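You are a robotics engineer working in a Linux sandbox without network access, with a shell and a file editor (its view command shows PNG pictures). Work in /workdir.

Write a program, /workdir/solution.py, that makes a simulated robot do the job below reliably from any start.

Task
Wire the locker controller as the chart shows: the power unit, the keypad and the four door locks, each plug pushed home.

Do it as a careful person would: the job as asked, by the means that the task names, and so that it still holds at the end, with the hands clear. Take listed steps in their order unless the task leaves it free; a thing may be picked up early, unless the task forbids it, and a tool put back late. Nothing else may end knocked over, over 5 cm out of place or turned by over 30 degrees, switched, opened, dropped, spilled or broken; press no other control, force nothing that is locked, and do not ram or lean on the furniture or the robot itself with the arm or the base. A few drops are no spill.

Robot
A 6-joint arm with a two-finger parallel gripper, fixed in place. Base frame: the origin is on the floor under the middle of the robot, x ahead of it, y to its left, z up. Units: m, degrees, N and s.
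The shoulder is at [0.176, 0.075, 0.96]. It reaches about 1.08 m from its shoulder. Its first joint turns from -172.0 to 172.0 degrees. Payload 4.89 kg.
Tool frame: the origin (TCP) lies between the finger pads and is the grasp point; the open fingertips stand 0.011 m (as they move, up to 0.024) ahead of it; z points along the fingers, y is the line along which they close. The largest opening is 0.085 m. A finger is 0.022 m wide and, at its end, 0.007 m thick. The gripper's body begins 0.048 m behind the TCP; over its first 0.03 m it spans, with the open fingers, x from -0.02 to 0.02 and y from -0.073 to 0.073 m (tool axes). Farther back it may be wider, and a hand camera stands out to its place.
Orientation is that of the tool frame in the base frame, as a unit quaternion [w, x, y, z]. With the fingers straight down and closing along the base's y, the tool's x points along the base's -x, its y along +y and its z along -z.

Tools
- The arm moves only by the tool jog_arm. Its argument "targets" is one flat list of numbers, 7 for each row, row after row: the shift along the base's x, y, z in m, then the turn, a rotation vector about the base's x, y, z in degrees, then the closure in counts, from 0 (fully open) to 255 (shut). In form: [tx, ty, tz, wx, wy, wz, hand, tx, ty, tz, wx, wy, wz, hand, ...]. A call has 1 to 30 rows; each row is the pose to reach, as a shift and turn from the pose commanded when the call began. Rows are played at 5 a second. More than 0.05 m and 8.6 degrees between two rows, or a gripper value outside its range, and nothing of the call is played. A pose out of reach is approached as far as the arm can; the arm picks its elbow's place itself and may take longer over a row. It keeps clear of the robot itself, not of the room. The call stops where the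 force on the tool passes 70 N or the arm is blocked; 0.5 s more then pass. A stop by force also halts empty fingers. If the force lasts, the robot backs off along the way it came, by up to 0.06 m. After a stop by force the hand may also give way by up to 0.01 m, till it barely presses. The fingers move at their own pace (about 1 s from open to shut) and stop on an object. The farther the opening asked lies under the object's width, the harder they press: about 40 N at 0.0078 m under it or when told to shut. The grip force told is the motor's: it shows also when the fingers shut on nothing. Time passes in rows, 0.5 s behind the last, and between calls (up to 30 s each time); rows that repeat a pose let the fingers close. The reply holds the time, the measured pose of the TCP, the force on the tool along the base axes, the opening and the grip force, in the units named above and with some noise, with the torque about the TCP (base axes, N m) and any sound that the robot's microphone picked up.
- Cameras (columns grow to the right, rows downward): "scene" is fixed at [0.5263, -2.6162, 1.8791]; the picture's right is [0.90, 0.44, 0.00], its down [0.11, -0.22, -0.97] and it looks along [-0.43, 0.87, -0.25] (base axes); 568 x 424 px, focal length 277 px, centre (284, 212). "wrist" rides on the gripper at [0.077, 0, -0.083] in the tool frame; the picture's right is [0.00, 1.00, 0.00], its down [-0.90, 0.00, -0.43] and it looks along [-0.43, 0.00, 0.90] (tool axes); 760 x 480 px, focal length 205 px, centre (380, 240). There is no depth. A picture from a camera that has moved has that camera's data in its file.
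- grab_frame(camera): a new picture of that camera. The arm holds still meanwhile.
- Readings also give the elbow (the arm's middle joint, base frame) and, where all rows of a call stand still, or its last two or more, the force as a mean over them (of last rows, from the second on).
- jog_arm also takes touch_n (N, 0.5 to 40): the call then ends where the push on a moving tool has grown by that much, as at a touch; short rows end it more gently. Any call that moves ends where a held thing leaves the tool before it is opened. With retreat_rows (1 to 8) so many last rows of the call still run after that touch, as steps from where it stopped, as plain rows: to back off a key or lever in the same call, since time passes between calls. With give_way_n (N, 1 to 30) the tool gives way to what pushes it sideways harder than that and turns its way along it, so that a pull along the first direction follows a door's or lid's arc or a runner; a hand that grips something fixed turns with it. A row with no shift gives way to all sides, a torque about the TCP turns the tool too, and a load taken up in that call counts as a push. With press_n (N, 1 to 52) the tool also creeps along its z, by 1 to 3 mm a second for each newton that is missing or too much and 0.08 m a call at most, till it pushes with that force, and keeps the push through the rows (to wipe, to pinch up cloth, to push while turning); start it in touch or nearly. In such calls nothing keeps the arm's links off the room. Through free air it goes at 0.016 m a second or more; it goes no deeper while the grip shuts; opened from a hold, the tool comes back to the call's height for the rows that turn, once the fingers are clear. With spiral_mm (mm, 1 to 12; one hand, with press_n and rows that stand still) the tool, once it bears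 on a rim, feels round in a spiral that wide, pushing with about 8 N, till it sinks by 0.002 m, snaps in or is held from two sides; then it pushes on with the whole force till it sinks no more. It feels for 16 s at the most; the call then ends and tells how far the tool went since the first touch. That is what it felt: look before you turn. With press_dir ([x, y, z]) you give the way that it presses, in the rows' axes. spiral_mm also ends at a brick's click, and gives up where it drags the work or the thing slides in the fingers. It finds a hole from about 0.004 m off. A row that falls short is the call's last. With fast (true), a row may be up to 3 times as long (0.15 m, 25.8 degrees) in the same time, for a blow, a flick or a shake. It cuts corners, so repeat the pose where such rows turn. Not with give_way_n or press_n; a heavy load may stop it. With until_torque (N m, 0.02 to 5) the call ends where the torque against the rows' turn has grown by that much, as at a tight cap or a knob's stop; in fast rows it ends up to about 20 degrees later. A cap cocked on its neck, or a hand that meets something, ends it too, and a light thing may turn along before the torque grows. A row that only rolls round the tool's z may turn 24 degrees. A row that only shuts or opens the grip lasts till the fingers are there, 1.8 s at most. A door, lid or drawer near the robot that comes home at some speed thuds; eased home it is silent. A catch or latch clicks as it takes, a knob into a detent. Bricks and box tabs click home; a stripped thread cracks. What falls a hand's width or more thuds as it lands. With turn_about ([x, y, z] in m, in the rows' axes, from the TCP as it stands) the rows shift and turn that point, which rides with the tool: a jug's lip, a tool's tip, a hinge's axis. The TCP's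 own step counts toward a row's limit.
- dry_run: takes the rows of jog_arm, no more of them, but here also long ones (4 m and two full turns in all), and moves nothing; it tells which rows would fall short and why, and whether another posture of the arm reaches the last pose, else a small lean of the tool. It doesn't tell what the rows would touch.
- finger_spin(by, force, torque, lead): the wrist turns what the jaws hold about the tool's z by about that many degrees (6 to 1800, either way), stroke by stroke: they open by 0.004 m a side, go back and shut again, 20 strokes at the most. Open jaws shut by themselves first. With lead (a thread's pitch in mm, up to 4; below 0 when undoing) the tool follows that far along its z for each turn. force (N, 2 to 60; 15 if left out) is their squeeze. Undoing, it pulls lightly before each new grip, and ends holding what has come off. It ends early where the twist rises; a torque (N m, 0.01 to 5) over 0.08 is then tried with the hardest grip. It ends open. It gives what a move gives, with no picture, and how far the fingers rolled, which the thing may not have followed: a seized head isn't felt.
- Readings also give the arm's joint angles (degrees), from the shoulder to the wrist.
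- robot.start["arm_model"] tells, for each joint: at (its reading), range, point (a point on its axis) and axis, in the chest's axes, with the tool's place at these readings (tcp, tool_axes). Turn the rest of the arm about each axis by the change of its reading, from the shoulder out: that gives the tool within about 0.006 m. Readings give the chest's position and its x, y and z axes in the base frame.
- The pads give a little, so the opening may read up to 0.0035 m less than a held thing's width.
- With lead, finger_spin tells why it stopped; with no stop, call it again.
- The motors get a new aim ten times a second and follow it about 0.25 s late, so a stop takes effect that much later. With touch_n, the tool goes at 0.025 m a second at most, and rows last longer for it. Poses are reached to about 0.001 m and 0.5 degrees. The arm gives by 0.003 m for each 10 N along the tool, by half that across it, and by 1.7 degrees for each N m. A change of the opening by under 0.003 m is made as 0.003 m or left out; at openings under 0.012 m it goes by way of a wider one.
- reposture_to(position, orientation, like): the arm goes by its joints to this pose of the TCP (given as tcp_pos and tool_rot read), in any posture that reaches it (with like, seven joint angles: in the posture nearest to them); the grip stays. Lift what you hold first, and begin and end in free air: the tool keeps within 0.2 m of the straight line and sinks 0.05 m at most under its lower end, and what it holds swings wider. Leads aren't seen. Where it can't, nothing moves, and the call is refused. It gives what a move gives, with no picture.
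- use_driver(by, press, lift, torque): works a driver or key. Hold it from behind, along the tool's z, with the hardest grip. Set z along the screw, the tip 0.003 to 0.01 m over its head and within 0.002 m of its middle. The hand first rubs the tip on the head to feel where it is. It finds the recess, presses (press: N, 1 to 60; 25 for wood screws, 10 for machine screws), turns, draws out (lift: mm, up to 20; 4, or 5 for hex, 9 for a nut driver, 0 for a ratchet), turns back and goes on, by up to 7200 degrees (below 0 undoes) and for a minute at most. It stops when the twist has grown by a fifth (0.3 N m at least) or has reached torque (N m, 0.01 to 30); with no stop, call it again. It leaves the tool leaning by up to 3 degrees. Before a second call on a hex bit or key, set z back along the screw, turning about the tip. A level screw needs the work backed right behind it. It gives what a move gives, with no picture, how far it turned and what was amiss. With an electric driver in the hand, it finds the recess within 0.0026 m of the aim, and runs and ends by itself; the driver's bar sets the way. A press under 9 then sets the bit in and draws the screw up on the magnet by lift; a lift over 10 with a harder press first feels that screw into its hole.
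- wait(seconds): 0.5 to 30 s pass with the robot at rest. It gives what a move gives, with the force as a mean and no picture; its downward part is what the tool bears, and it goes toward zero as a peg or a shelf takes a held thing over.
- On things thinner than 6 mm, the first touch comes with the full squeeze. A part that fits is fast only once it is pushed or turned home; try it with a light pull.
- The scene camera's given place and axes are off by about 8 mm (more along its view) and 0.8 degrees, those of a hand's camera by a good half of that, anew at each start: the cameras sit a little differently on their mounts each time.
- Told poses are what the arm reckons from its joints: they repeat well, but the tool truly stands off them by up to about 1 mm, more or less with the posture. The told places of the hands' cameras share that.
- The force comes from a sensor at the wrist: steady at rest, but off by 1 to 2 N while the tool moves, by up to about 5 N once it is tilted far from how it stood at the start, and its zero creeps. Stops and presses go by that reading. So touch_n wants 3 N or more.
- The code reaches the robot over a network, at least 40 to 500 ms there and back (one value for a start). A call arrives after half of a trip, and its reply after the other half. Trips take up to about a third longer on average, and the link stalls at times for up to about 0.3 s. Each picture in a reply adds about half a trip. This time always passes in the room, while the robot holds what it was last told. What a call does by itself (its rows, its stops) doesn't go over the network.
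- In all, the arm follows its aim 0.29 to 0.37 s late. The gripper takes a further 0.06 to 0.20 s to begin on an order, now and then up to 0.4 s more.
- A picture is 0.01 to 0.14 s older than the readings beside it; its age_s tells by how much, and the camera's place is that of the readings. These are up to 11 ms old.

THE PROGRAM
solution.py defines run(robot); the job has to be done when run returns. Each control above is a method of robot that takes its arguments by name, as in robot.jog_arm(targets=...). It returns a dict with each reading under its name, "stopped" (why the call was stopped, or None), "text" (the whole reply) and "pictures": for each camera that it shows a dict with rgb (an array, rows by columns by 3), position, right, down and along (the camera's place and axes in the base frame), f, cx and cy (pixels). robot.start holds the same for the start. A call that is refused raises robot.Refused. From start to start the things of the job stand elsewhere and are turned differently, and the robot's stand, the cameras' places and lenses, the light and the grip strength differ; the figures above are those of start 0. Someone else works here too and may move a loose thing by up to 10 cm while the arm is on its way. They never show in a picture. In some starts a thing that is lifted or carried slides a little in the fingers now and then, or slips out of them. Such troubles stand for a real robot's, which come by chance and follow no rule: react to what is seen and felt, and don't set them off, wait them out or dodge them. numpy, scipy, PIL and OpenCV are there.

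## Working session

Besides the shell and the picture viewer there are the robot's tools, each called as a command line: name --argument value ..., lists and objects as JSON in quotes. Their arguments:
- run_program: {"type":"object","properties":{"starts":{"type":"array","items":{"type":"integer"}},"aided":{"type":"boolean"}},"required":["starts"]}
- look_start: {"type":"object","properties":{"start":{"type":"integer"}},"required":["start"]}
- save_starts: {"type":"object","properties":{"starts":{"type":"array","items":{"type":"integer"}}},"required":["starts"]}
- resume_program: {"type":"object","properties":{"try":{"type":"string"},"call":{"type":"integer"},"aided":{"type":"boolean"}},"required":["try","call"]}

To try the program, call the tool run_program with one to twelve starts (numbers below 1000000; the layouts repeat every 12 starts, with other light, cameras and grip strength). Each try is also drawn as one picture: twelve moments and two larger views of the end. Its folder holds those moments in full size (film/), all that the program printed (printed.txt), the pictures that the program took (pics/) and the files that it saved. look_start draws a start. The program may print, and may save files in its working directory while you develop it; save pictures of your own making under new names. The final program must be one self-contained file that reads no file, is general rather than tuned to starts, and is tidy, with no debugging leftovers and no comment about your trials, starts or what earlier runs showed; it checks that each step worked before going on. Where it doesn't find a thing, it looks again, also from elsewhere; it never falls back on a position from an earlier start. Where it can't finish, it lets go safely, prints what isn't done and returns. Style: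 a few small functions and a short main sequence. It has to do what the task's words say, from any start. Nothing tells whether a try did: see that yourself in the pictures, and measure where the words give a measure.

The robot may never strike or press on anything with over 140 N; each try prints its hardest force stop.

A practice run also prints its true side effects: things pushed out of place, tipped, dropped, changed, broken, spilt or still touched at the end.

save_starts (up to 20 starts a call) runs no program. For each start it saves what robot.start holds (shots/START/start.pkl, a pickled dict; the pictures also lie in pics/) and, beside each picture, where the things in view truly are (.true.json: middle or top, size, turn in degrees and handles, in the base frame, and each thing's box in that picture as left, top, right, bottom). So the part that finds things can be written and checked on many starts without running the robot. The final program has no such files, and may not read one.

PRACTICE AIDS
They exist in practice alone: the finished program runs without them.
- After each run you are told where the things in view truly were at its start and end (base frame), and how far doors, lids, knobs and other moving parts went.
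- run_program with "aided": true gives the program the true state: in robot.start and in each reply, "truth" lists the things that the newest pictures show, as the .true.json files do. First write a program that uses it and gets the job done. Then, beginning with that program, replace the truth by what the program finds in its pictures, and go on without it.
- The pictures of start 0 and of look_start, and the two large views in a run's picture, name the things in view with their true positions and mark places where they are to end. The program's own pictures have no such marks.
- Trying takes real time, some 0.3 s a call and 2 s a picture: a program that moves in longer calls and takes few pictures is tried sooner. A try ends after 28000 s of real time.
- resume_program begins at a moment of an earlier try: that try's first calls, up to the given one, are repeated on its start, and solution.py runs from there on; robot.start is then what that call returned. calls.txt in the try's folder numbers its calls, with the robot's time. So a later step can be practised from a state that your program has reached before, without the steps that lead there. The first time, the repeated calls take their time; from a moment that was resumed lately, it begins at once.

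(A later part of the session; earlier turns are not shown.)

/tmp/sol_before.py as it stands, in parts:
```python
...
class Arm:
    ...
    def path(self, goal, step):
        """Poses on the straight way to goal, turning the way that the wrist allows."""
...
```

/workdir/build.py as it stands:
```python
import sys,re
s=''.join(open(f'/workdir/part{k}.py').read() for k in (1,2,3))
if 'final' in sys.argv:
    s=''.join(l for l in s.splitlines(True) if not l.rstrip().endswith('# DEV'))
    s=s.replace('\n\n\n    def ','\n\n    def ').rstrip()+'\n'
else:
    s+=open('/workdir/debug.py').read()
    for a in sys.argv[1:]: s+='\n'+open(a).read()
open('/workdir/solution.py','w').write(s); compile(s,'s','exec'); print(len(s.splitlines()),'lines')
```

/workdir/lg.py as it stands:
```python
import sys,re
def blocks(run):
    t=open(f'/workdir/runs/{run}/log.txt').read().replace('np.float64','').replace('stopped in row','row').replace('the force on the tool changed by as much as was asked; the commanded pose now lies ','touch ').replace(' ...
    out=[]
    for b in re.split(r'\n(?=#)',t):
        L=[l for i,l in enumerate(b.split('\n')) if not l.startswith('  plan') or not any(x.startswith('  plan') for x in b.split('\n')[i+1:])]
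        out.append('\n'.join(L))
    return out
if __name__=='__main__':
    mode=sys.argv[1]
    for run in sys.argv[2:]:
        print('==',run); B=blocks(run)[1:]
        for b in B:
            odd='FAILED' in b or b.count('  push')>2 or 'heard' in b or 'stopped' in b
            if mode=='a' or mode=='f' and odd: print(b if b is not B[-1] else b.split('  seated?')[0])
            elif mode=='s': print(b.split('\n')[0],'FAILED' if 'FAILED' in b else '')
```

View /workdir/pics/f73107.png

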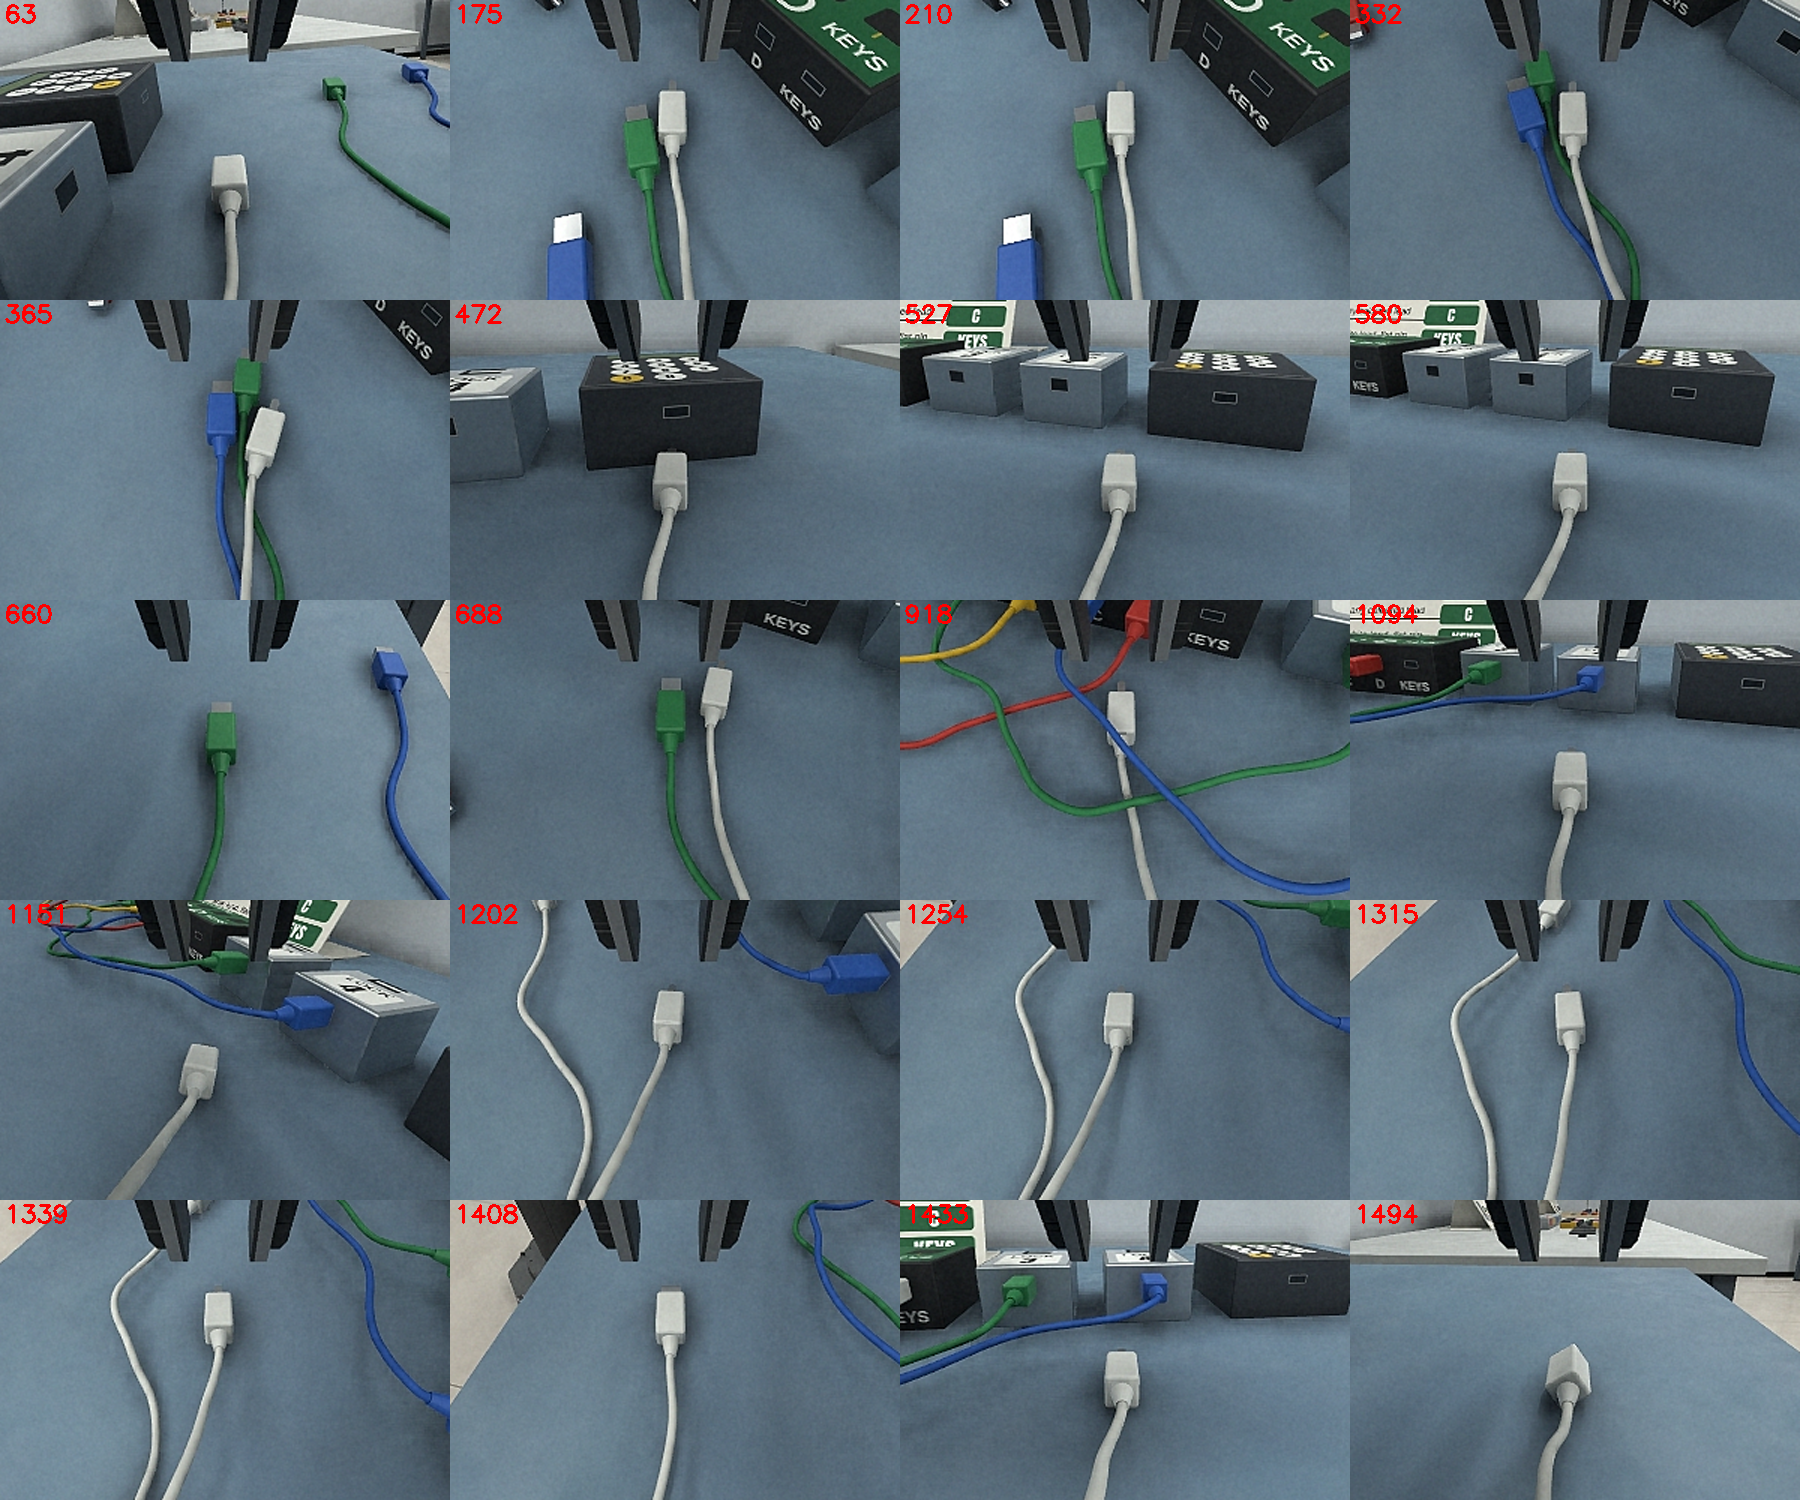

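```bash
cd /workdir && cp solution.py solution_036.py && cp part3.py part3_v9.py && cp part2.py part2_v9.py && python3 build.py && grep -n "# DEV" part*.py | grep -v "_v\|_old" | cut -c1-220; cat dev.py | head -40; cat ctx.py | head -30; cat mkctx.py; cat x6.py
```

```text
1041 lines
part1.py:230:    log("likeness", likeness[rows, columns].round(2), np.sort(likeness, 1)[:, -2].round(2))  # DEV
part3.py:25:    def force(self):  # DEV
part3.py:26:        return np.array(self.reading["contact_force"]) @ self.bench[:3, :3]  # DEV
part3.py:62:        if self.reading["stopped"] and not (options.get("touch_n", 0) > 20 and "as much as was asked" in self.reading["stopped"]): log("   stopped:", self.reading["stopped"][:100], self.force().round(1), opti
part3.py:142:        log("support", support, "mount", (arm.mount * 1000).round(1))  # DEV
part3.py:146:            log("sockets", (apply(inv(frame), sockets) * 1000).round(1).tolist(), "bench", arm.bench[:3, 3].round(4), heading(arm.bench[:, 0]))  # DEV
part3.py:157:        log("chart", letters)  # DEV
part3.py:197:    log("  seated?", show_rel(inv(seat(socket)) @ plug.pose), round(plug.score, 2), round(on_top(view, plug.pose, view.shares[colour]), 2), "truth", true_rel(arm, Plug(colour, seat(socket), 1)))  # DEV
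part3.py:249:    log("  plan", round(min(options, key=lambda option: option[0])[0], 1), show_rel(min(options, key=lambda option: option[0])[1] @ hand((0, 0, 0))))  # DEV
part3.py:263:        log("  look", *[[show(p) for p in ps] for ps in seen])  # DEV
part3.py:270:            log("  both", show(plug), show_rel(pose((0, 0, -0.0075)) @ plug.pose), round(on_top(views[1], plug.pose, foreign(views[1], plug.colour)), 2), "truth", true_rel(arm, plug))  # DEV
part3.py:286:    log("  take", show_rel(inv(tool) @ arm.tool()))  # DEV
part3.py:295:    log("  push", show_rel(inv(seat(socket)) @ arm.tool() @ inv(grasp)), arm.force().round(1), arm.sounds * (force != 32), force)  # DEV
part3.py:323:        if y == z == 0: arm.look(); log("  standoff", slant, arm.reading["opening"], "truth", true_rel(arm, Plug(colour, arm.tool() @ inv(grasp), 1)), np.round(arm.posture(arm.tool()), 3))  # DEV
part3.py:343:    log("  put down at", show_rel(spot))  # DEV
part3.py:350:    log("  straighten", arm.reading["opening"])  # DEV
part3.py:361:    log("  drag", colour, cord is not None and show_rel(cord), "call", arm.robot.n)  # DEV
part3.py:368:        log("  width", arm.reading["opening"], arm.force().round(1))  # DEV
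part3.py:396:    log("  width", width, arm.force().round(1))  # DEV
part3.py:399:        log("  lifted", arm.reading["opening"])  # DEV
part3.py:516:        log("#", name, name in plugs and show(plugs[name]), "call", arm.robot.n, "of", len(plugs))  # DEV
part3.py:521:            log("  FAILED")  # DEV
part3.py:524:            if lost: log("  LOST", lost)  # DEV
part3.py:537:    robot = Recorder(robot)  # DEV
part3.py:543:        robot.note(bench=arm.bench, mount=arm.mount, sockets=sockets)  # DEV
part3.py:547:    finally:  # DEV
part3.py:548:        robot.save()  # DEV
import numpy as np, cv2, pickle, json, glob
from scipy.spatial.transform import Rotation as Rot
def load(run):
    return pickle.load(open(f'runs/{run}/log.pkl','rb'))
def cam(pic):
    return np.array(pic['position']), np.array([pic['right'],pic['down'],pic['along']]).T
def project(pic,P):
    c,R=cam(pic); q=(P-c)@R
    z=np.maximum(q[...,2],1e-6)
    return np.stack([pic['cx']+pic['f']*q[...,0]/z,pic['cy']+pic['f']*q[...,1]/z],-1)
def ortho(pic,o,eu,ev,w,h,s):
    U,V=np.meshgrid(np.arange(w)*s,np.arange(h)*s)
    P=np.array(o)+U[...,None]*np.array(eu)+V[...,None]*np.array(ev)
    px=project(pic,P).astype(np.float32)-0.5
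    return cv2.remap(pic['rgb'],px[...,0],px[...,1],cv2.INTER_CUBIC)
def save(n,im): cv2.imwrite(f'/workdir/pics/{n}.png',im[...,::-1] if im.ndim==3 else im)
BENCH=np.array([[0.7072498715995346, -0.7069636618118654, 0.0, 0.735185698293121], [0.7069636618118654, 0.7072498715995346, 0.0, 0.2404270327895939], [0.0, 0.0, 1.0, 0.7396566395169649], [0.0, 0.0, 0.0, 1.0]])
MOUNT=np.array([0.0010362807125243317, -0.005893664440442283, 0.005775184481811336, 0.003950670368849126, 0.00010776117834433511, -0.005367534739008027])
SOCK={k:np.array(v) for k,v in {'power unit': [0.0, 0.3903802748921309, 0.032], 'lock 1': [0.0, 0.27502003732213676, 0.032], 'lock 2': [0.0, 0.18501143603223796, 0.032], 'POWER': [0.0, 0.09993672790117128, 0.032], 'A': [0.0, 0.0599162670540192, 0.032], 'B': [0.0, 0.019989893255572624, 0.032], 'C': [0.0, -0.019939106319377637, 0.032], 'D': [0.0, -0.0599431388512635, 0.032], 'KEYS': [0.0, -0.09996090160002427, 0.032], 'lock 3': [0.0, -0.18488849808243726, 0.032], 'lock 4': [0.0, -0.2748476891250342, 0.032], 'keypad': [0.0, -0.3905054974871218, 0.032]}.items()}
import pickle,numpy as np,sys
R=pickle.load(open(f'runs/{sys.argv[1]}/rec.pkl','rb'))
open('ctx.py','w').write(f"BENCH=np.array({R['bench'].tolist()})\nMOUNT=np.array({R['mount'].tolist()})\nSOCK={{k:np.array(v) for k,v in {({k:v.tolist() for k,v in R['sockets'].items()})}.items()}}\n")
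def run(robot):
    robot = Recorder(robot)
    arm = Arm(robot); arm.bench, arm.mount = BENCH, MOUNT
    try:
        robot.note(bench=arm.bench, mount=arm.mount, sockets=SOCK)
        for name, colour, n in (("lock 3", "blue", 22), ("KEYS", "white", 12), ("POWER", "black", 13)):
            socket = SOCK[name]
            log("# profile", name)
            gap_at(arm, colour, socket)
            grasp = hold(0)
            take(arm, seat(socket) @ grasp)
            for way, count in ((1, 3), (-1, n + 3), (1, n + 8), (-1, 8)):
                out = []
                for k in range(count):
                    arm.sounds = ""
                    arm.play([pose((0.0006 * way, 0, 0)) @ arm.tool()] * 4)
                    out.append(f"{((inv(seat(socket)) @ arm.tool() @ inv(grasp))[0, 3]) * 1000:.1f}:{arm.force()[0]:.0f}{arm.sounds}")
                log("  in " if way > 0 else "  out", " ".join(out))
            let_go(arm)
            gap_at(arm, colour, socket)
    finally:
        robot.save()
```

run_program --starts '[207,73100]' --aided true

```text
start 207: the program ran to its end; ended at 1338 s after 655 calls; force stops 0; side effects: none; picture: runs/037_start207/film.png
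truly, at the start (base frame, m): black lead middle [0.607, 0.348, 0.743]; black plug middle [0.498, 0.497, 0.747], turned 36.0 degrees; black plug middle [0.715, 0.196, 0.747], turned -144.0 degrees; white lead middle [0.858, 0.116, 0.743]; white plug middle [0.728, 0.248, 0.747], turned 44.0 degrees; red lead middle [0.536, 0.273, 0.743]; red plug middle [0.426, 0.425, 0.747], turned 35.0 degrees; red plug middle [0.643, 0.119, 0.747], turned -145.0 degrees; yellow lead middle [0.465, 0.325, 0.743]; yellow plug middle [0.373, 0.488, 0.747], turned 31.0 degrees; yellow plug middle [0.566, 0.167, 0.747], turned -149.0 degrees; green plug middle [0.799, 0.12, 0.747], turned 35.0 degrees; blue lead middle [0.883, -0.107, 0.743]; wiring chart middle [0.887, 0.504, 0.873], turned -34.0 degrees
truly, at the end (base frame, m): black lead middle [0.58, 0.36, 0.76]; black plug middle [0.725, 0.301, 0.772], turned -46.0 degrees; white lead middle [0.928, 0.016, 0.759]; white plug middle [0.867, 0.159, 0.772], turned -45.0 degrees; white plug middle [1.071, -0.045, 0.772], turned -47.0 degrees; red lead middle [0.697, 0.219, 0.757]; red plug middle [0.84, 0.189, 0.771], turned -45.0 degrees; yellow lead middle [0.637, 0.281, 0.756]; yellow plug middle [0.783, 0.246, 0.772], turned -45.0 degrees; green lead middle [0.783, 0.131, 0.757]; green plug middle [0.755, 0.274, 0.772], turned -45.0 degrees; green plug middle [0.928, 0.101, 0.772], turned -45.0 degrees; blue lead middle [0.846, 0.072, 0.758]; blue plug middle [0.812, 0.217, 0.772], turned -45.0 degrees; blue plug middle [0.992, 0.037, 0.772], turned -46.0 degrees
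failures 11
All twelve plugs are home.

start 73100: the program ran to its end; ended at 788 s after 408 calls; force stops 0; side effects: none; picture: runs/037_start73100/film.png
truly, at the start (base frame, m): black lead middle [0.819, -0.228, 0.743]; black plug middle [0.942, -0.089, 0.747], turned -42.0 degrees; black plug middle [0.695, -0.366, 0.747], turned 138.0 degrees; white lead middle [0.411, -0.606, 0.743]; white plug middle [0.568, -0.507, 0.747], turned -58.0 degrees; white plug middle [0.253, -0.702, 0.747], turned 122.0 degrees; red lead middle [0.72, -0.297, 0.743]; red plug middle [0.846, -0.158, 0.747], turned -42.0 degrees; red plug middle [0.592, -0.435, 0.747], turned 138.0 degrees; yellow lead middle [0.734, -0.114, 0.743]; yellow plug middle [0.871, 0.014, 0.747], turned -47.0 degrees; yellow plug middle [0.596, -0.24, 0.747], turned 133.0 degrees; green lead middle [0.39, -0.474, 0.744]; green plug middle [0.477, -0.307, 0.747], turned -25.0 degrees; green plug middle [0.272, -0.617, 0.747], turned 133.0 degrees; blue lead middle [0.373, -0.436, 0.743]
truly, at the end (base frame, m): black lead middle [0.749, -0.262, 0.761]; black plug middle [0.895, -0.202, 0.772], turned -135.0 degrees; black plug middle [0.69, -0.407, 0.772], turned -135.0 degrees; white lead middle [0.403, -0.609, 0.76]; white plug middle [0.548, -0.549, 0.772], turned -134.0 degrees; white plug middle [0.343, -0.753, 0.772], turned -135.0 degrees; red lead middle [0.608, -0.377, 0.755]; red plug middle [0.751, -0.348, 0.772], turned -135.0 degrees; red plug middle [0.578, -0.521, 0.772], turned -135.0 degrees; yellow lead middle [0.669, -0.319, 0.759]; yellow plug middle [0.815, -0.284, 0.772], turned -135.0 degrees; green lead middle [0.461, -0.528, 0.757]; green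 plug middle [0.606, -0.493, 0.772], turned -135.0 degrees; green plug middle [0.426, -0.673, 0.772], turned -135.0 degrees; blue lead middle [0.519, -0.465, 0.757]; blue plug middle [0.663, -0.437, 0.772], turned -135.0 degrees
failures 0
All twelve plugs are home.
```

```bash
cd /workdir && python3 lg.py f 037_start207 | cut -c1-170 | head -150
```

```text
== 037_start207
# keypad white(-56,-312,-90d s1.03) call 45 of 12
  look ['white(-55,-311,-91d s0.90)'] ['white(-56,-311,-91d s0.62)']
  both white(-56,-310,-91d s0.85) [-55.7 -310.1 0.0 y-91.1] 0.0 truth [0.5 0.8 -0.6 y0 t90]
  plan 3.6 [-15.3 -1.9 21.7 y-5.2 p-45.8 r7.2]
  take [-0.1 0.3 -0.3 y-0.4 p-0.0 r-0.0]
  width 0.016 [1.4 0.  1.3]
  lifted 0.016
  standoff -1 0.016 truth [1.3 -0.3 0.6 y-1 t90] [  0.791 -63.211]
  push [-6.3 -0.4 -0.0 y-0.7 p0.8 r-0.8] [-0.8  0.9 -0.7]  22
  push [-6.2 -1.4 -0.4 y-0.8 p0.4 r-1.1] [ 0.  -2.  -1.1]  22
  push [-8.0 0.4 -0.0 y-0.7 p0.4 r-0.7] [-0.7  0.7 -0.6]  22
  push [-8.6 -0.7 0.3 y-0.5 p0.3 r-1.2] [-1.1  1.1  0.1]  22
  push [-6.6 -0.4 0.3 y-1.0 p0.2 r-0.6] [-0.7  2.   1.4]  22
  push [-8.8 0.3 0.1 y-1.0 p0.3 r-0.9] [-1.1  1.3 -0.4]  22
  push [-8.9 0.0 -0.1 y-0.9 p0.8 r-0.6] [-0.6  0.4 -0.2]  22
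  put down at [-98.0 -310.1 7.5 y-91.1]
  FAILED
# power unit black(-37,399,82d s0.95) call 104 of 12
  look ['black(-36,400,81d s0.95)'] ['black(-36,400,81d s0.91)']
  both black(-36,400,81d s0.71) [-36.0 400.3 0.0 y80.8] 0.0 truth [-1.1 -0.3 -0.6 y0 t90]
  plan 1.5 [-5.2 2.0 22.5 y0.9 p-10.0 r-5.1]
  take [0.2 0.2 0.3 y-0.0 p-0.0 r-0.1]
  width 0.016 [-0.3 -0.1  1.2]
  lifted 0.016
  standoff 0 0.016 truth [-0.5 -0.1 0.9 y0 t90] [ 0.511 -7.902]
  push [-3.9 -0.0 -0.7 y-0.2 p0.8 r-0.2] [-1.8 -0.3 -0.8]  22
  push [4.5 0.0 -1.6 y-0.3 p2.1 r0.0] [-5.3 -0.9  2.5]  snap 40
  push [4.5 0.0 -1.6 y-0.4 p3.1 r-0.1] [-6.2 -0.8  2.3]  snap 40
  seated? [0.5 0.3 0.0 y1.2] 0.7 1.0 truth [0.1 0.0 -0.1 y0 t90]
# KEYS white(-70,-74,54d s0.94) call 132 of 11
  look ['white(-69,-73,55d s0.90)'] ['white(-69,-74,55d s1.09)']
  both white(-69,-73,55d s0.87) [-69.0 -73.4 0.0 y55.3] 0.0 truth [0.1 -0.3 -0.6 y-0 t90]
  plan 0.0 [-5.2 0.0 22.1 y0.0 p-10.0 r0.0]
   stopped: row 13: the force on the tool changed by as much as was asked; the commanded pose now lie [-0.1  0.1  1.1] {'touch_n': 8} call 139
  take [-2.1 -0.4 -10.2 y-0.1 p-0.0 r0.2]
  width 0.0 [-0.1  0.1  1.1]
  FAILED
# KEYS white(-70,-74,54d s0.97) call 147 of 11
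  look ['white(-69,-73,56d s0.89)'] ['white(-69,-73,55d s1.11)']
  both white(-69,-74,55d s0.87) [-69.3 -73.7 0.0 y55.2] 0.0 truth [0.5 -0.3 -0.6 y-0 t90]
  plan 0.0 [-5.2 0.0 22.1 y0.0 p-10.0 r0.0]
   stopped: row 14: the force on the tool changed by as much as was asked; the commanded pose now lie [-0.8  0.1  1.7] {'touch_n': 8} call 154
  take [-2.0 -0.3 -10.1 y0.0 p-0.1 r-0.1]
  width 0.0 [-0.8  0.1  1.7]
  FAILED
# KEYS white(-70,-74,55d s0.99) call 162 of 11
  look ['white(-69,-73,55d s0.90)'] ['white(-69,-73,55d s1.11)']
  both white(-69,-73,55d s0.87) [-68.7 -72.9 0.0 y55.0] 0.0 truth [-0.5 -0.3 -0.6 y-0 t90]
  plan 0.0 [-5.2 0.0 22.1 y0.0 p-10.0 r0.0]
  drag white [-107.5 -138.9 3.0 y77.3] call 169
  take [-0.2 -0.1 -1.7 y0.2 p-0.1 r-0.1]
  FAILED
# KEYS white(-71,-76,55d s1.01) call 183 of 11
  look ['white(-69,-75,56d s0.92)'] ['white(-70,-75,55d s1.11)']
  both white(-70,-75,55d s0.87) [-69.7 -75.1 0.0 y55.3] 0.0 truth [-0.2 -0.5 -0.6 y-0 t90]
  plan 0.0 [-5.2 0.0 22.1 y0.0 p-10.0 r0.0]
   stopped: row 14: the force on the tool changed by as much as was asked; the commanded pose now lie [-0.6  0.1  0.6] {'touch_n': 8} call 190
  take [-1.6 0.2 -10.4 y0.1 p-0.0 r-0.1]
  width 0.0 [-0.6  0.1  0.6]
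  FAILED
# POWER black(-101,83,-76d s0.97) call 198 of 11
  look ['black(-101,84,-74d s0.87)'] ['black(-101,84,-73d s0.77)']
  both black(-101,83,-73d s0.67) [-100.5 83.2 0.0 y-73.3] 0.0 truth [-0.6 -0.2 -0.6 y0 t90]
  plan 0.0 [-5.2 0.0 22.1 y0.0 p-10.0 r0.0]
  take [-0.3 -0.1 -0.3 y-0.3 p-0.0 r-0.2]
  width 0.016 [-0.4 -0.2  0.5]
  lifted 0.016
  standoff 0 0.016 truth [-1.4 -0.4 -0.5 y-1 t90] [  0.56  -33.695]
  push [-2.8 0.2 -0.0 y-0.4 p0.5 r-0.1] [-1.6  0.9 -1.1]  22
  push [4.7 0.3 -0.9 y-0.2 p2.2 r0.4] [-4.5  0.1  1.7]  snap 40
  push [4.6 0.1 -0.8 y-0.1 p3.8 r0.7] [-4.7 -0.6  2.8]  snap 40
  seated? [1.0 -0.1 0.0 y0.3] 0.5 1.0 truth [0.1 0.1 -0.1 y0 t89]
# A green(-91,-75,58d s0.77) call 227 of 10
  look ['green(-91,-76,57d s0.73)'] ['green(-91,-76,57d s0.68)']
  both green(-91,-75,57d s0.37) [-90.9 -75.4 0.0 y57.3] 0.0 truth [-0.1 -0.7 -0.6 y-0 t90]
  plan 0.0 [-5.2 0.0 22.1 y0.0 p-10.0 r0.0]
   stopped: row 15: the force on the tool changed by as much as was asked; the commanded pose now lie [-1.4  0.7  3.1] {'touch_n': 8} call 234
  take [-1.1 -0.8 -8.6 y0.2 p0.1 r0.3]
  width 0.0 [-1.4  0.7  3.1]
  FAILED
# A green(-91,-75,58d s0.75) call 242 of 10
  look ['green(-91,-75,57d s0.74)'] ['green(-91,-75,57d s0.68)']
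  both green(-91,-75,57d s0.38) [-91.1 -75.4 0.0 y57.5] 0.0 truth [-0.0 -0.8 -0.6 y-0 t90]
  plan 0.0 [-5.2 0.0 22.1 y0.0 p-10.0 r0.0]
   stopped: row 13: the force on the tool changed by as much as was asked; the commanded pose now lie [-1.2  0.4  1.4] {'touch_n': 8} call 249
  take [-1.6 -1.4 -8.9 y0.0 p0.2 r-0.2]
  width 0.0 [-1.2  0.4  1.4]
  FAILED
# A green(-91,-75,58d s0.76) call 257 of 10
  look ['green(-91,-75,57d s0.76)'] ['green(-91,-76,57d s0.67)']
  both green(-91,-75,58d s0.39) [-90.7 -75.2 0.0 y57.7] 0.0 truth [-0.4 -0.7 -0.6 y-1 t90]
  plan 0.0 [-5.2 0.0 22.1 y0.0 p-10.0 r0.0]
  drag green [-126.6 -149.7 3.0 y83.4] call 264
  take [-0.3 -0.2 -1.8 y0.2 p0.1 r-0.1]
  FAILED
# A green(-92,-73,61d s0.81) call 278 of 10
  look ['green(-92,-74,60d s0.69)'] ['green(-93,-74,60d s0.64)']
  both green(-92,-74,61d s0.39) [-92.1 -73.7 0.0 y60.6] 0.0 truth [-0.5 -0.7 -0.6 y-1 t90]
  plan 0.0 [-5.2 0.0 22.1 y0.0 p-10.0 r0.0]
   stopped: row 13: the force on the tool changed by as much as was asked; the commanded pose now lie [-0.8  0.1  1.5] {'touch_n': 8} call 285
  take [-1.2 -0.8 -9.0 y-0.1 p-0.1 r0.4]
  width 0.0 [-0.8  0.1  1.5]
  FAILED
# keypad white(-73,-375,-65d s1.14) call 323 of 9
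  look ['white(-74,-375,-66d s1.16)'] ['white(-73,-375,-65d s0.76)']
  both white(-74,-374,-65d s0.84) [-73.8 -374.4 0.0 y-65.4] 0.0 truth [1.3 0.2 0.4 y0 t89]
  plan 2.1 [-15.3 0.0 21.2 y0.0 p-46.0 r0.0]
  take [-0.5 0.1 0.1 y0.2 p-0.1 r0.0]
  width 0.016 [0.3 0.3 0.3]
  lifted 0.016
  standoff 0 0.016 truth [0.5 -0.2 0.1 y-0 t89] [  0.784 -64.474]
  push [-4.5 -0.7 -0.1 y0.1 p0.3 r0.1] [ 1.6  0.2 -1. ]  22
  push [0.5 -0.4 0.0 y0.1 p1.1 r0.3] [-3.   1.4 -1.4]  snap 40
  push [4.5 -0.4 -0.0 y0.2 p1.3 r0.7] [-1.1  0.8  0.8]  snap 40
  seated? [0.6 -1.2 0.0 y1.1] 0.83 1.0 truth [0.6 -1.0 -0.1 y0 t89]
# A green(-79,-42,32d s0.33) call 569 of 1
  look ['green(-81,-42,31d s0.45)'] ['green(-79,-42,29d s0.48)']
  both green(-79,-42,30d s0.35) [-79.3 -42.2 0.0 y30.1] 0.28 truth [0.4 -0.2 -0.6 y-0 t90]
  plan 0.0 [-5.2 0.0 22.1 y0.0 p-10.0 r0.0]
   stopped: row 14: the force on the tool changed by as much as was asked; the commanded pose now lie [-0.5  0.1  2.6] {'touch_n': 8} call 576
  take [-1.9 -1.8 -10.9 y-0.4 p-0.5 r0.5]
  width 0.0 [-0.5  0.1  2.6]
  FAILED
# A green(-80,-42,33d s0.29) call 584 of 1
  look ['green(-80,-42,30d s0.45)'] ['green(-79,-42,28d s0.50)']
  both green(-79,-42,29d s0.36) [-79.2 -42.1 0.0 y29.2] 0.25 truth [1.3 0.1 -0.6 y-0 t90]
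  plan 0.0 [-5.2 0.0 22.1 y0.0 p-10.0 r0.0]
  drag green [-136.0 -82.1 3.0 y51.5] call 591
  take [-0.2 -0.6 -0.1 y0.2 p0.0 r0.2]
  width 0.0027 [-1.1  0.2 -0.2]
  FAILED
```

```bash
cd /workdir && python3 - <<'EOF'
import glob,re,lg,os
from collections import Counter
for d in sorted(glob.glob('runs/0[23]*_start*')):
    if not os.path.exists(d+'/log.txt') or int(d[5:8])<21: continue
    B=lg.blocks(d[5:])[1:]
    if len(B)<12: continue
    t=open(d+'/log.txt').read()
    bench=re.search(r'bench (\[[^\]]*\])',t)
    out=[]
    for b in B:
        if 'FAILED' in b:
            kind='push' if '  push' in b else 'drag' if '  drag' in b else 'lift' if 'lifted' in b else 'w'+re.search(r'width (\S+)',b).group(1) if 'width' in b else '?'
            out.append(re.match(r'# (.*?) (\w+\(|False)',b).group(1)+':'+kind)
    if out: print(d[5:],bench.group(1) if bench else '',' '.join(out))
EOF
```

```text
022_start36 [0.8056 0.169  0.7404] B:drag
022_start37 [0.8056 0.1688 0.7393] A:drag
022_start39 [0.8064 0.2393 0.74  ] keypad:push keypad:push keypad:w0.0203 C:drag
022_start42 [0.7712 0.2752 0.7406] lock 3:push
022_start44 [ 0.628  -0.4887  0.7398] KEYS:push
022_start45 [0.7701 0.1341 0.7398] lock 3:w0.0 lock 3:w0.0 lock 3:drag
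030_start1021 [0.8057 0.1695 0.7394] A:drag
030_start1024 [0.7699 0.2048 0.7399] D:drag lock 3:drag
030_start1033 [0.8058 0.1687 0.7399] KEYS:push A:drag
030_start1040 [ 0.6291 -0.4876  0.7402] KEYS:push
030_start1047 [0.8063 0.2393 0.7403] keypad:push
030_start1065 [0.7705 0.1346 0.7398] lock 3:w0.0 lock 3:w0.0 lock 3:drag
030_start1089 [0.7705 0.1336 0.7404] lock 3:w0.0 lock 3:w0.0 lock 3:drag
030_start56 [ 0.6292 -0.4872  0.7386] KEYS:push
034_start60 [0.8056 0.1695 0.7397] power unit:w0.022 power unit:w0.022 power unit:drag B:drag
034_start61 [0.8062 0.1692 0.74  ] A:drag
034_start63 [0.8061 0.2406 0.7406] keypad:push C:drag
034_start64 [0.7698 0.2039 0.7398] D:drag lock 3:drag
034_start66 [0.7703 0.2756 0.7396] lock 3:push
034_start68 [ 0.629  -0.4873  0.7386] KEYS:push
034_start69 [0.7707 0.134  0.74  ] lock 3:w0.0 lock 3:w0.0 lock 3:drag
037_start207 [0.8056 0.2401 0.7401] keypad:push KEYS:w0.0 KEYS:w0.0 KEYS:drag KEYS:w0.0 A:w0.0 A:w0.0 A:drag A:w0.0 A:w0.0 A:drag
```

```bash
cd /workdir && python3 - <<'EOF'
import glob,re,lg,os
import numpy as np
from collections import Counter, defaultdict
S=defaultdict(lambda:[0,0,0])
for d in sorted(glob.glob('runs/0[23]*_start*')):
    if not os.path.exists(d+'/log.txt') or int(d[5:8])<21: continue
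    B=lg.blocks(d[5:])[1:]
    if len(B)<12: continue
    for b in B:
        if '  push' not in b or 'standoff' not in b: continue
        m=re.search(r'plan (\S+) \[(\S+) (\S+) (\S+) y(\S+?)(?: p(\S+) r(\S+))?\]',b.split('  take')[0])
        if not m: continue
        col=re.search(r' (\w+)\(',b).group(1); col=col if col in('white','black') else 'sq'
        roll=round(abs(float(m.group(3)))/1.9)*5
        first=[l for l in b.split('\n') if l.startswith('  push')]
        miss=float(re.search(r'\[(\S+)',first[0]).group(1))< -{'white':6,'black':7,'sq':10}[col]
        S[col,roll][0]+=1; S[col,roll][1]+=miss; S[col,roll][2]+='FAILED' in b
        if 'FAILED' in b or miss: print(d[5:],b.split('\n')[0][:44],'F' if 'FAILED' in b else ' ',m.group(0)[5:],re.search(r'standoff.*?\]',b).group(0)[9:],re.search(r'both.*',b).group(0).split(') ')[1], [re.search(r'\[(\S+)',l).group(1) for l in first])
for k in sorted(S): print(k,S[k])
EOF
grep -n "roll" part3_v3.py part3_v5.py | cut -c1-200; diff <(sed -n '/^def pick_up/,/^def /p' part3_v5.py) <(sed -n '/^def pick_up/,/^def /p' part3.py) | head -40
```

```text
022_start39 # keypad white(-55,-311,-90d s0.99) call 45  F 3.6 [-15.3 -1.9 21.7 y-5.2 p-45.8 r7.2] -1 0.016 truth [0.2 0.4 0.6 y-1 t90] [-55.2 -310.4 0.0 y-91.4] 0.0 truth [-0.9 0.8 -0.5 y0 t90] ['-6.2', '-6.0', '-5.4', '-5.3']
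022_start39 # keypad white(-21,-379,-37d s0.74) call 98  F 5.1 [-15.3 -3.9 21.9 y-10.2 p-45.1 r14.2] -3 0.0164 truth [1.0 0.7 0.5 y-1 t90] [-21.2 -378.1 0.0 y-38.1] 0.0 truth [0.3 0.6 -0.5 y0 t90] ['-7.5', '-6.6', '-8.4', '-8.6', '-6.8', '-8.5', '-8.6']
022_start42 # lock 3 green(-187,-253,-100d s1.00) call 2 F 0.0 [-5.2 0.0 22.1 y0.0 p-10.0 r0.0] 0 0.0158 truth [-6.8 0.3 -0.6 y-0 t91] [-187.1 -253.3 0.4 y-100.0 p1.8 r0.0] 0.0 truth [-0.9 -0.4 -0.5 y-0 t89] ['4.4', '4.5', '4.6']
022_start43 # B yellow(-58,174,-70d s0.89) call 155 of 8   0.0 [-5.2 0.0 22.1 y0.0 p-10.0 r0.0] 0 0.016 truth [0.7 0.4 -0.5 y0 t90] [-58.5 173.3 0.0 y-70.4] 0.0 truth [0.1 -0.1 -1.0 y0 t90] ['-10.1', '-13.1', '-10.2', '-5.4', '4.3']
022_start44 # KEYS white(-29,-57,76d s0.99) call 45 of 1 F 3.0 [-5.2 4.0 22.7 y1.8 p-9.8 r-10.2] 0 0.0163 truth [-0.4 0.9 -0.1 y1 t90] [-28.7 -56.1 0.0 y76.9] 0.0 truth [1.0 0.9 -0.3 y0 t90] ['-5.4', '4.4', '4.4']
022_start44 # keypad white(-113,-419,-82d s1.11) call 15   0.0 [-5.2 0.0 22.1 y0.0 p-10.0 r0.0] 0 0.016 truth [1.3 1.3 0.6 y-0 t90] [-113.7 -418.3 0.0 y-82.7] 0.0 truth [-0.2 1.2 -0.3 y1 t90] ['-9.2', '-0.2']
030_start1033 # KEYS white(-32,-5,78d s1.02) call 45 of 12 F 1.5 [-5.2 2.0 22.5 y0.9 p-10.0 r-5.1] 0 0.0159 truth [1.7 0.2 0.9 y0 t91] [-31.8 -5.2 0.0 y78.7] 0.0 truth [0.9 -0.4 -0.4 y-1 t90] ['-6.8', '-7.0', '-9.0', '-9.1', '-6.9', '-9.0', '-9.1']
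030_start1040 # KEYS white(-29,-56,76d s1.01) call 77 of 1 F 3.0 [-5.2 4.0 22.7 y1.8 p-9.8 r-10.2] 0 0.016 truth [0.3 0.1 1.4 y1 t90] [-28.8 -56.7 0.0 y77.2] 0.0 truth [0.1 0.6 -0.7 y-0 t90] ['-6.9', '-9.1', '-7.1', '-8.8', '-7.3', '-8.7', '-9.0']
030_start1047 # keypad white(-55,-311,-91d s0.82) call 45  F 3.7 [-15.3 -1.9 21.7 y-5.2 p-45.8 r7.2] -1 0.0161 truth [1.2 0.5 0.4 y0 t92] [-55.6 -309.8 0.0 y-91.2] 0.0 truth [-0.3 0.9 -0.8 y0 t90] ['-6.4', '-6.6', '-8.8', '-8.4', '-8.4', '-8.3', '-8.0']
030_start1089 # keypad white(-54,-385,-64d s1.07) call 238   0.7 [-15.3 0.0 21.2 y0.0 p-46.0 r0.0] 0 0.016 truth [0.5 0.3 -0.3 y0 t90] [-54.3 -384.5 0.0 y-65.0] 0.0 truth [0.2 0.5 -0.9 y-0 t90] ['-6.9', '-2.9', '0.1']
030_start56 # KEYS white(-29,-56,77d s0.96) call 45 of 1 F 3.0 [-5.2 4.0 22.7 y1.8 p-9.8 r-10.2] 0 0.0173 truth [0.7 -0.2 0.8 y1 t91] [-29.3 -56.4 0.0 y77.1] 0.0 truth [-0.8 -1.0 0.9 y-0 t90] ['-9.0', '-8.8', '-6.1', '-8.9', '-6.8', '-8.8', '-8.5']
034_start60 # power unit black(-62,334,100d s0.88) call    0.0 [-5.2 0.0 22.1 y0.0 p-10.0 r0.0] 0 0.0156 truth [2.4 0.1 -2.1 y-176 t90] [-62.8 332.8 4.1 y97.9 p-0.0 r-0.0] 0.0 truth [1.6 -0.7 -0.3 y-180 t90] ['-11.1', '-11.4', '-10.6', '-4.6', '4.3', '4.3']
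034_start61 # keypad white(-106,-378,-69d s1.04) call 13   5.2 [-15.3 0.0 21.2 y0.0 p-46.0 r0.0] -2 0.016 truth [0.4 0.5 -0.2 y-0 t90] [-106.4 -377.5 0.0 y-69.9] 0.0 truth [0.0 0.7 -0.5 y-0 t90] ['-8.0', '-0.4', '0.0']
034_start63 # keypad white(-56,-311,-91d s0.89) call 45  F 3.9 [-15.3 -1.9 21.7 y-5.2 p-45.8 r7.2] -1 0.016 truth [-0.2 -0.2 -0.1 y-1 t90] [-55.8 -311.2 0.0 y-91.3] 0.0 truth [-0.7 -0.2 -1.1 y0 t90] ['-6.5', '-6.4', '-8.4', '-8.5', '-8.2', '-8.4', '-8.1']
034_start66 # lock 3 green(-176,-258,-96d s1.08) call 21 F 0.0 [-5.2 0.0 22.1 y0.0 p-10.0 r0.0] 0 0.016 truth [-5.8 0.6 1.3 y0 t89] [-175.8 -257.9 0.0 y-95.8] 0.0 truth [1.1 0.1 0.9 y1 t89] ['1.6', '4.5', '4.6']
034_start68 # KEYS white(-29,-56,77d s0.89) call 62 of 1 F 3.0 [-5.2 4.0 22.7 y1.8 p-9.8 r-10.2] 0 0.016 truth [1.9 -0.4 2.6 y-0 t91] [-29.4 -56.9 0.0 y77.2] 0.0 truth [-0.1 -1.0 0.9 y-0 t90] ['-9.7', '-9.6', '-9.6', '-10.1', '-8.3', '-9.7', '-9.7']
037_start207 # keypad white(-56,-312,-90d s1.03) call 45  F 3.6 [-15.3 -1.9 21.7 y-5.2 p-45.8 r7.2] -1 0.016 truth [1.3 -0.3 0.6 y-1 t90] [-55.7 -310.1 0.0 y-91.1] 0.0 truth [0.5 0.8 -0.6 y0 t90] ['-6.3', '-6.2', '-8.0', '-8.6', '-6.6', '-8.8', '-8.9']
('black', 0) [60, 1, 0]
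('black', 5) [12, 0, 0]
('black', 10) [4, 0, 0]
('sq', 0) [306, 1, 2]
('white', 0) [72, 3, 0]
('white', 5) [8, 5, 5]
('white', 10) [6, 4, 5]
part3_v3.py:21:        matrix[:3, :3] = Rotation.from_quat(np.roll(self.reading["tool_rot"], -1)).as_matrix()
part3_v3.py:110:        bench = find_controller(arm.look())
part3_v3.py:113:            bench = find_controller(arm.look())
part3_v3.py:116:    raise Stuck("the controller was not found")
part3_v3.py:141:    """The controller socket of each lock. Two readings have to agree."""
part3_v3.py:210:def hold(lean, roll=0.0):
part3_v3.py:213:    tips = 0.0045 + 0.0001 * abs(roll) - BODY[2] / 2
part3_v3.py:214:    return pose(roll=roll) @ hand((-0.002 - 0.0185 * sine, 0, tips + 0.0235 * cosine + 0.011 * sine), 0, lean)
part3_v3.py:231:    for lean, roll in itertools.product((0, 5, 10, 16, 22, 28, 34, 40, 46), (0, 5, -5, 10, -10)):
part3_v3.py:232:        grasp = hold(lean, roll)
part3_v3.py:236:        options.append((1e4 * trouble + strain + 0.3 * abs(roll) + 0.02 * abs(lean - 10), grasp))
part3_v5.py:23:        matrix[:3, :3] = Rotation.from_quat(np.roll(self.reading["tool_rot"], -1)).as_matrix()
part3_v5.py:112:        bench = find_controller(arm.look())
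part3_v5.py:115:            bench = find_controller(arm.look())
part3_v5.py:118:    raise Stuck("the controller was not found")
part3_v5.py:143:    """The controller socket of each lock. Two readings have to agree."""
part3_v5.py:213:def hold(lean, roll=0.0):
part3_v5.py:216:    tips = 0.0045 + 0.0001 * abs(roll) - BODY[2] / 2
part3_v5.py:217:    return pose(roll=roll) @ hand((-0.002 - 0.0185 * sine, 0, tips + 0.0235 * cosine + 0.011 * sine), 0, lean)
part3_v5.py:234:    for lean, roll in itertools.product((0, 5, 10, 16, 22, 28, 34, 40, 46), (0, 5, -5, 10, -10)):
part3_v5.py:235:        tool, stretch = plug.pose @ hold(lean, roll), arm.posture(seat(socket, -0.012) @ hold(lean))[0]
part3_v5.py:238:        options.append((1e4 * trouble + strain + 0.3 * abs(roll) + 0.02 * abs(lean - 10), hold(lean, roll)))
```

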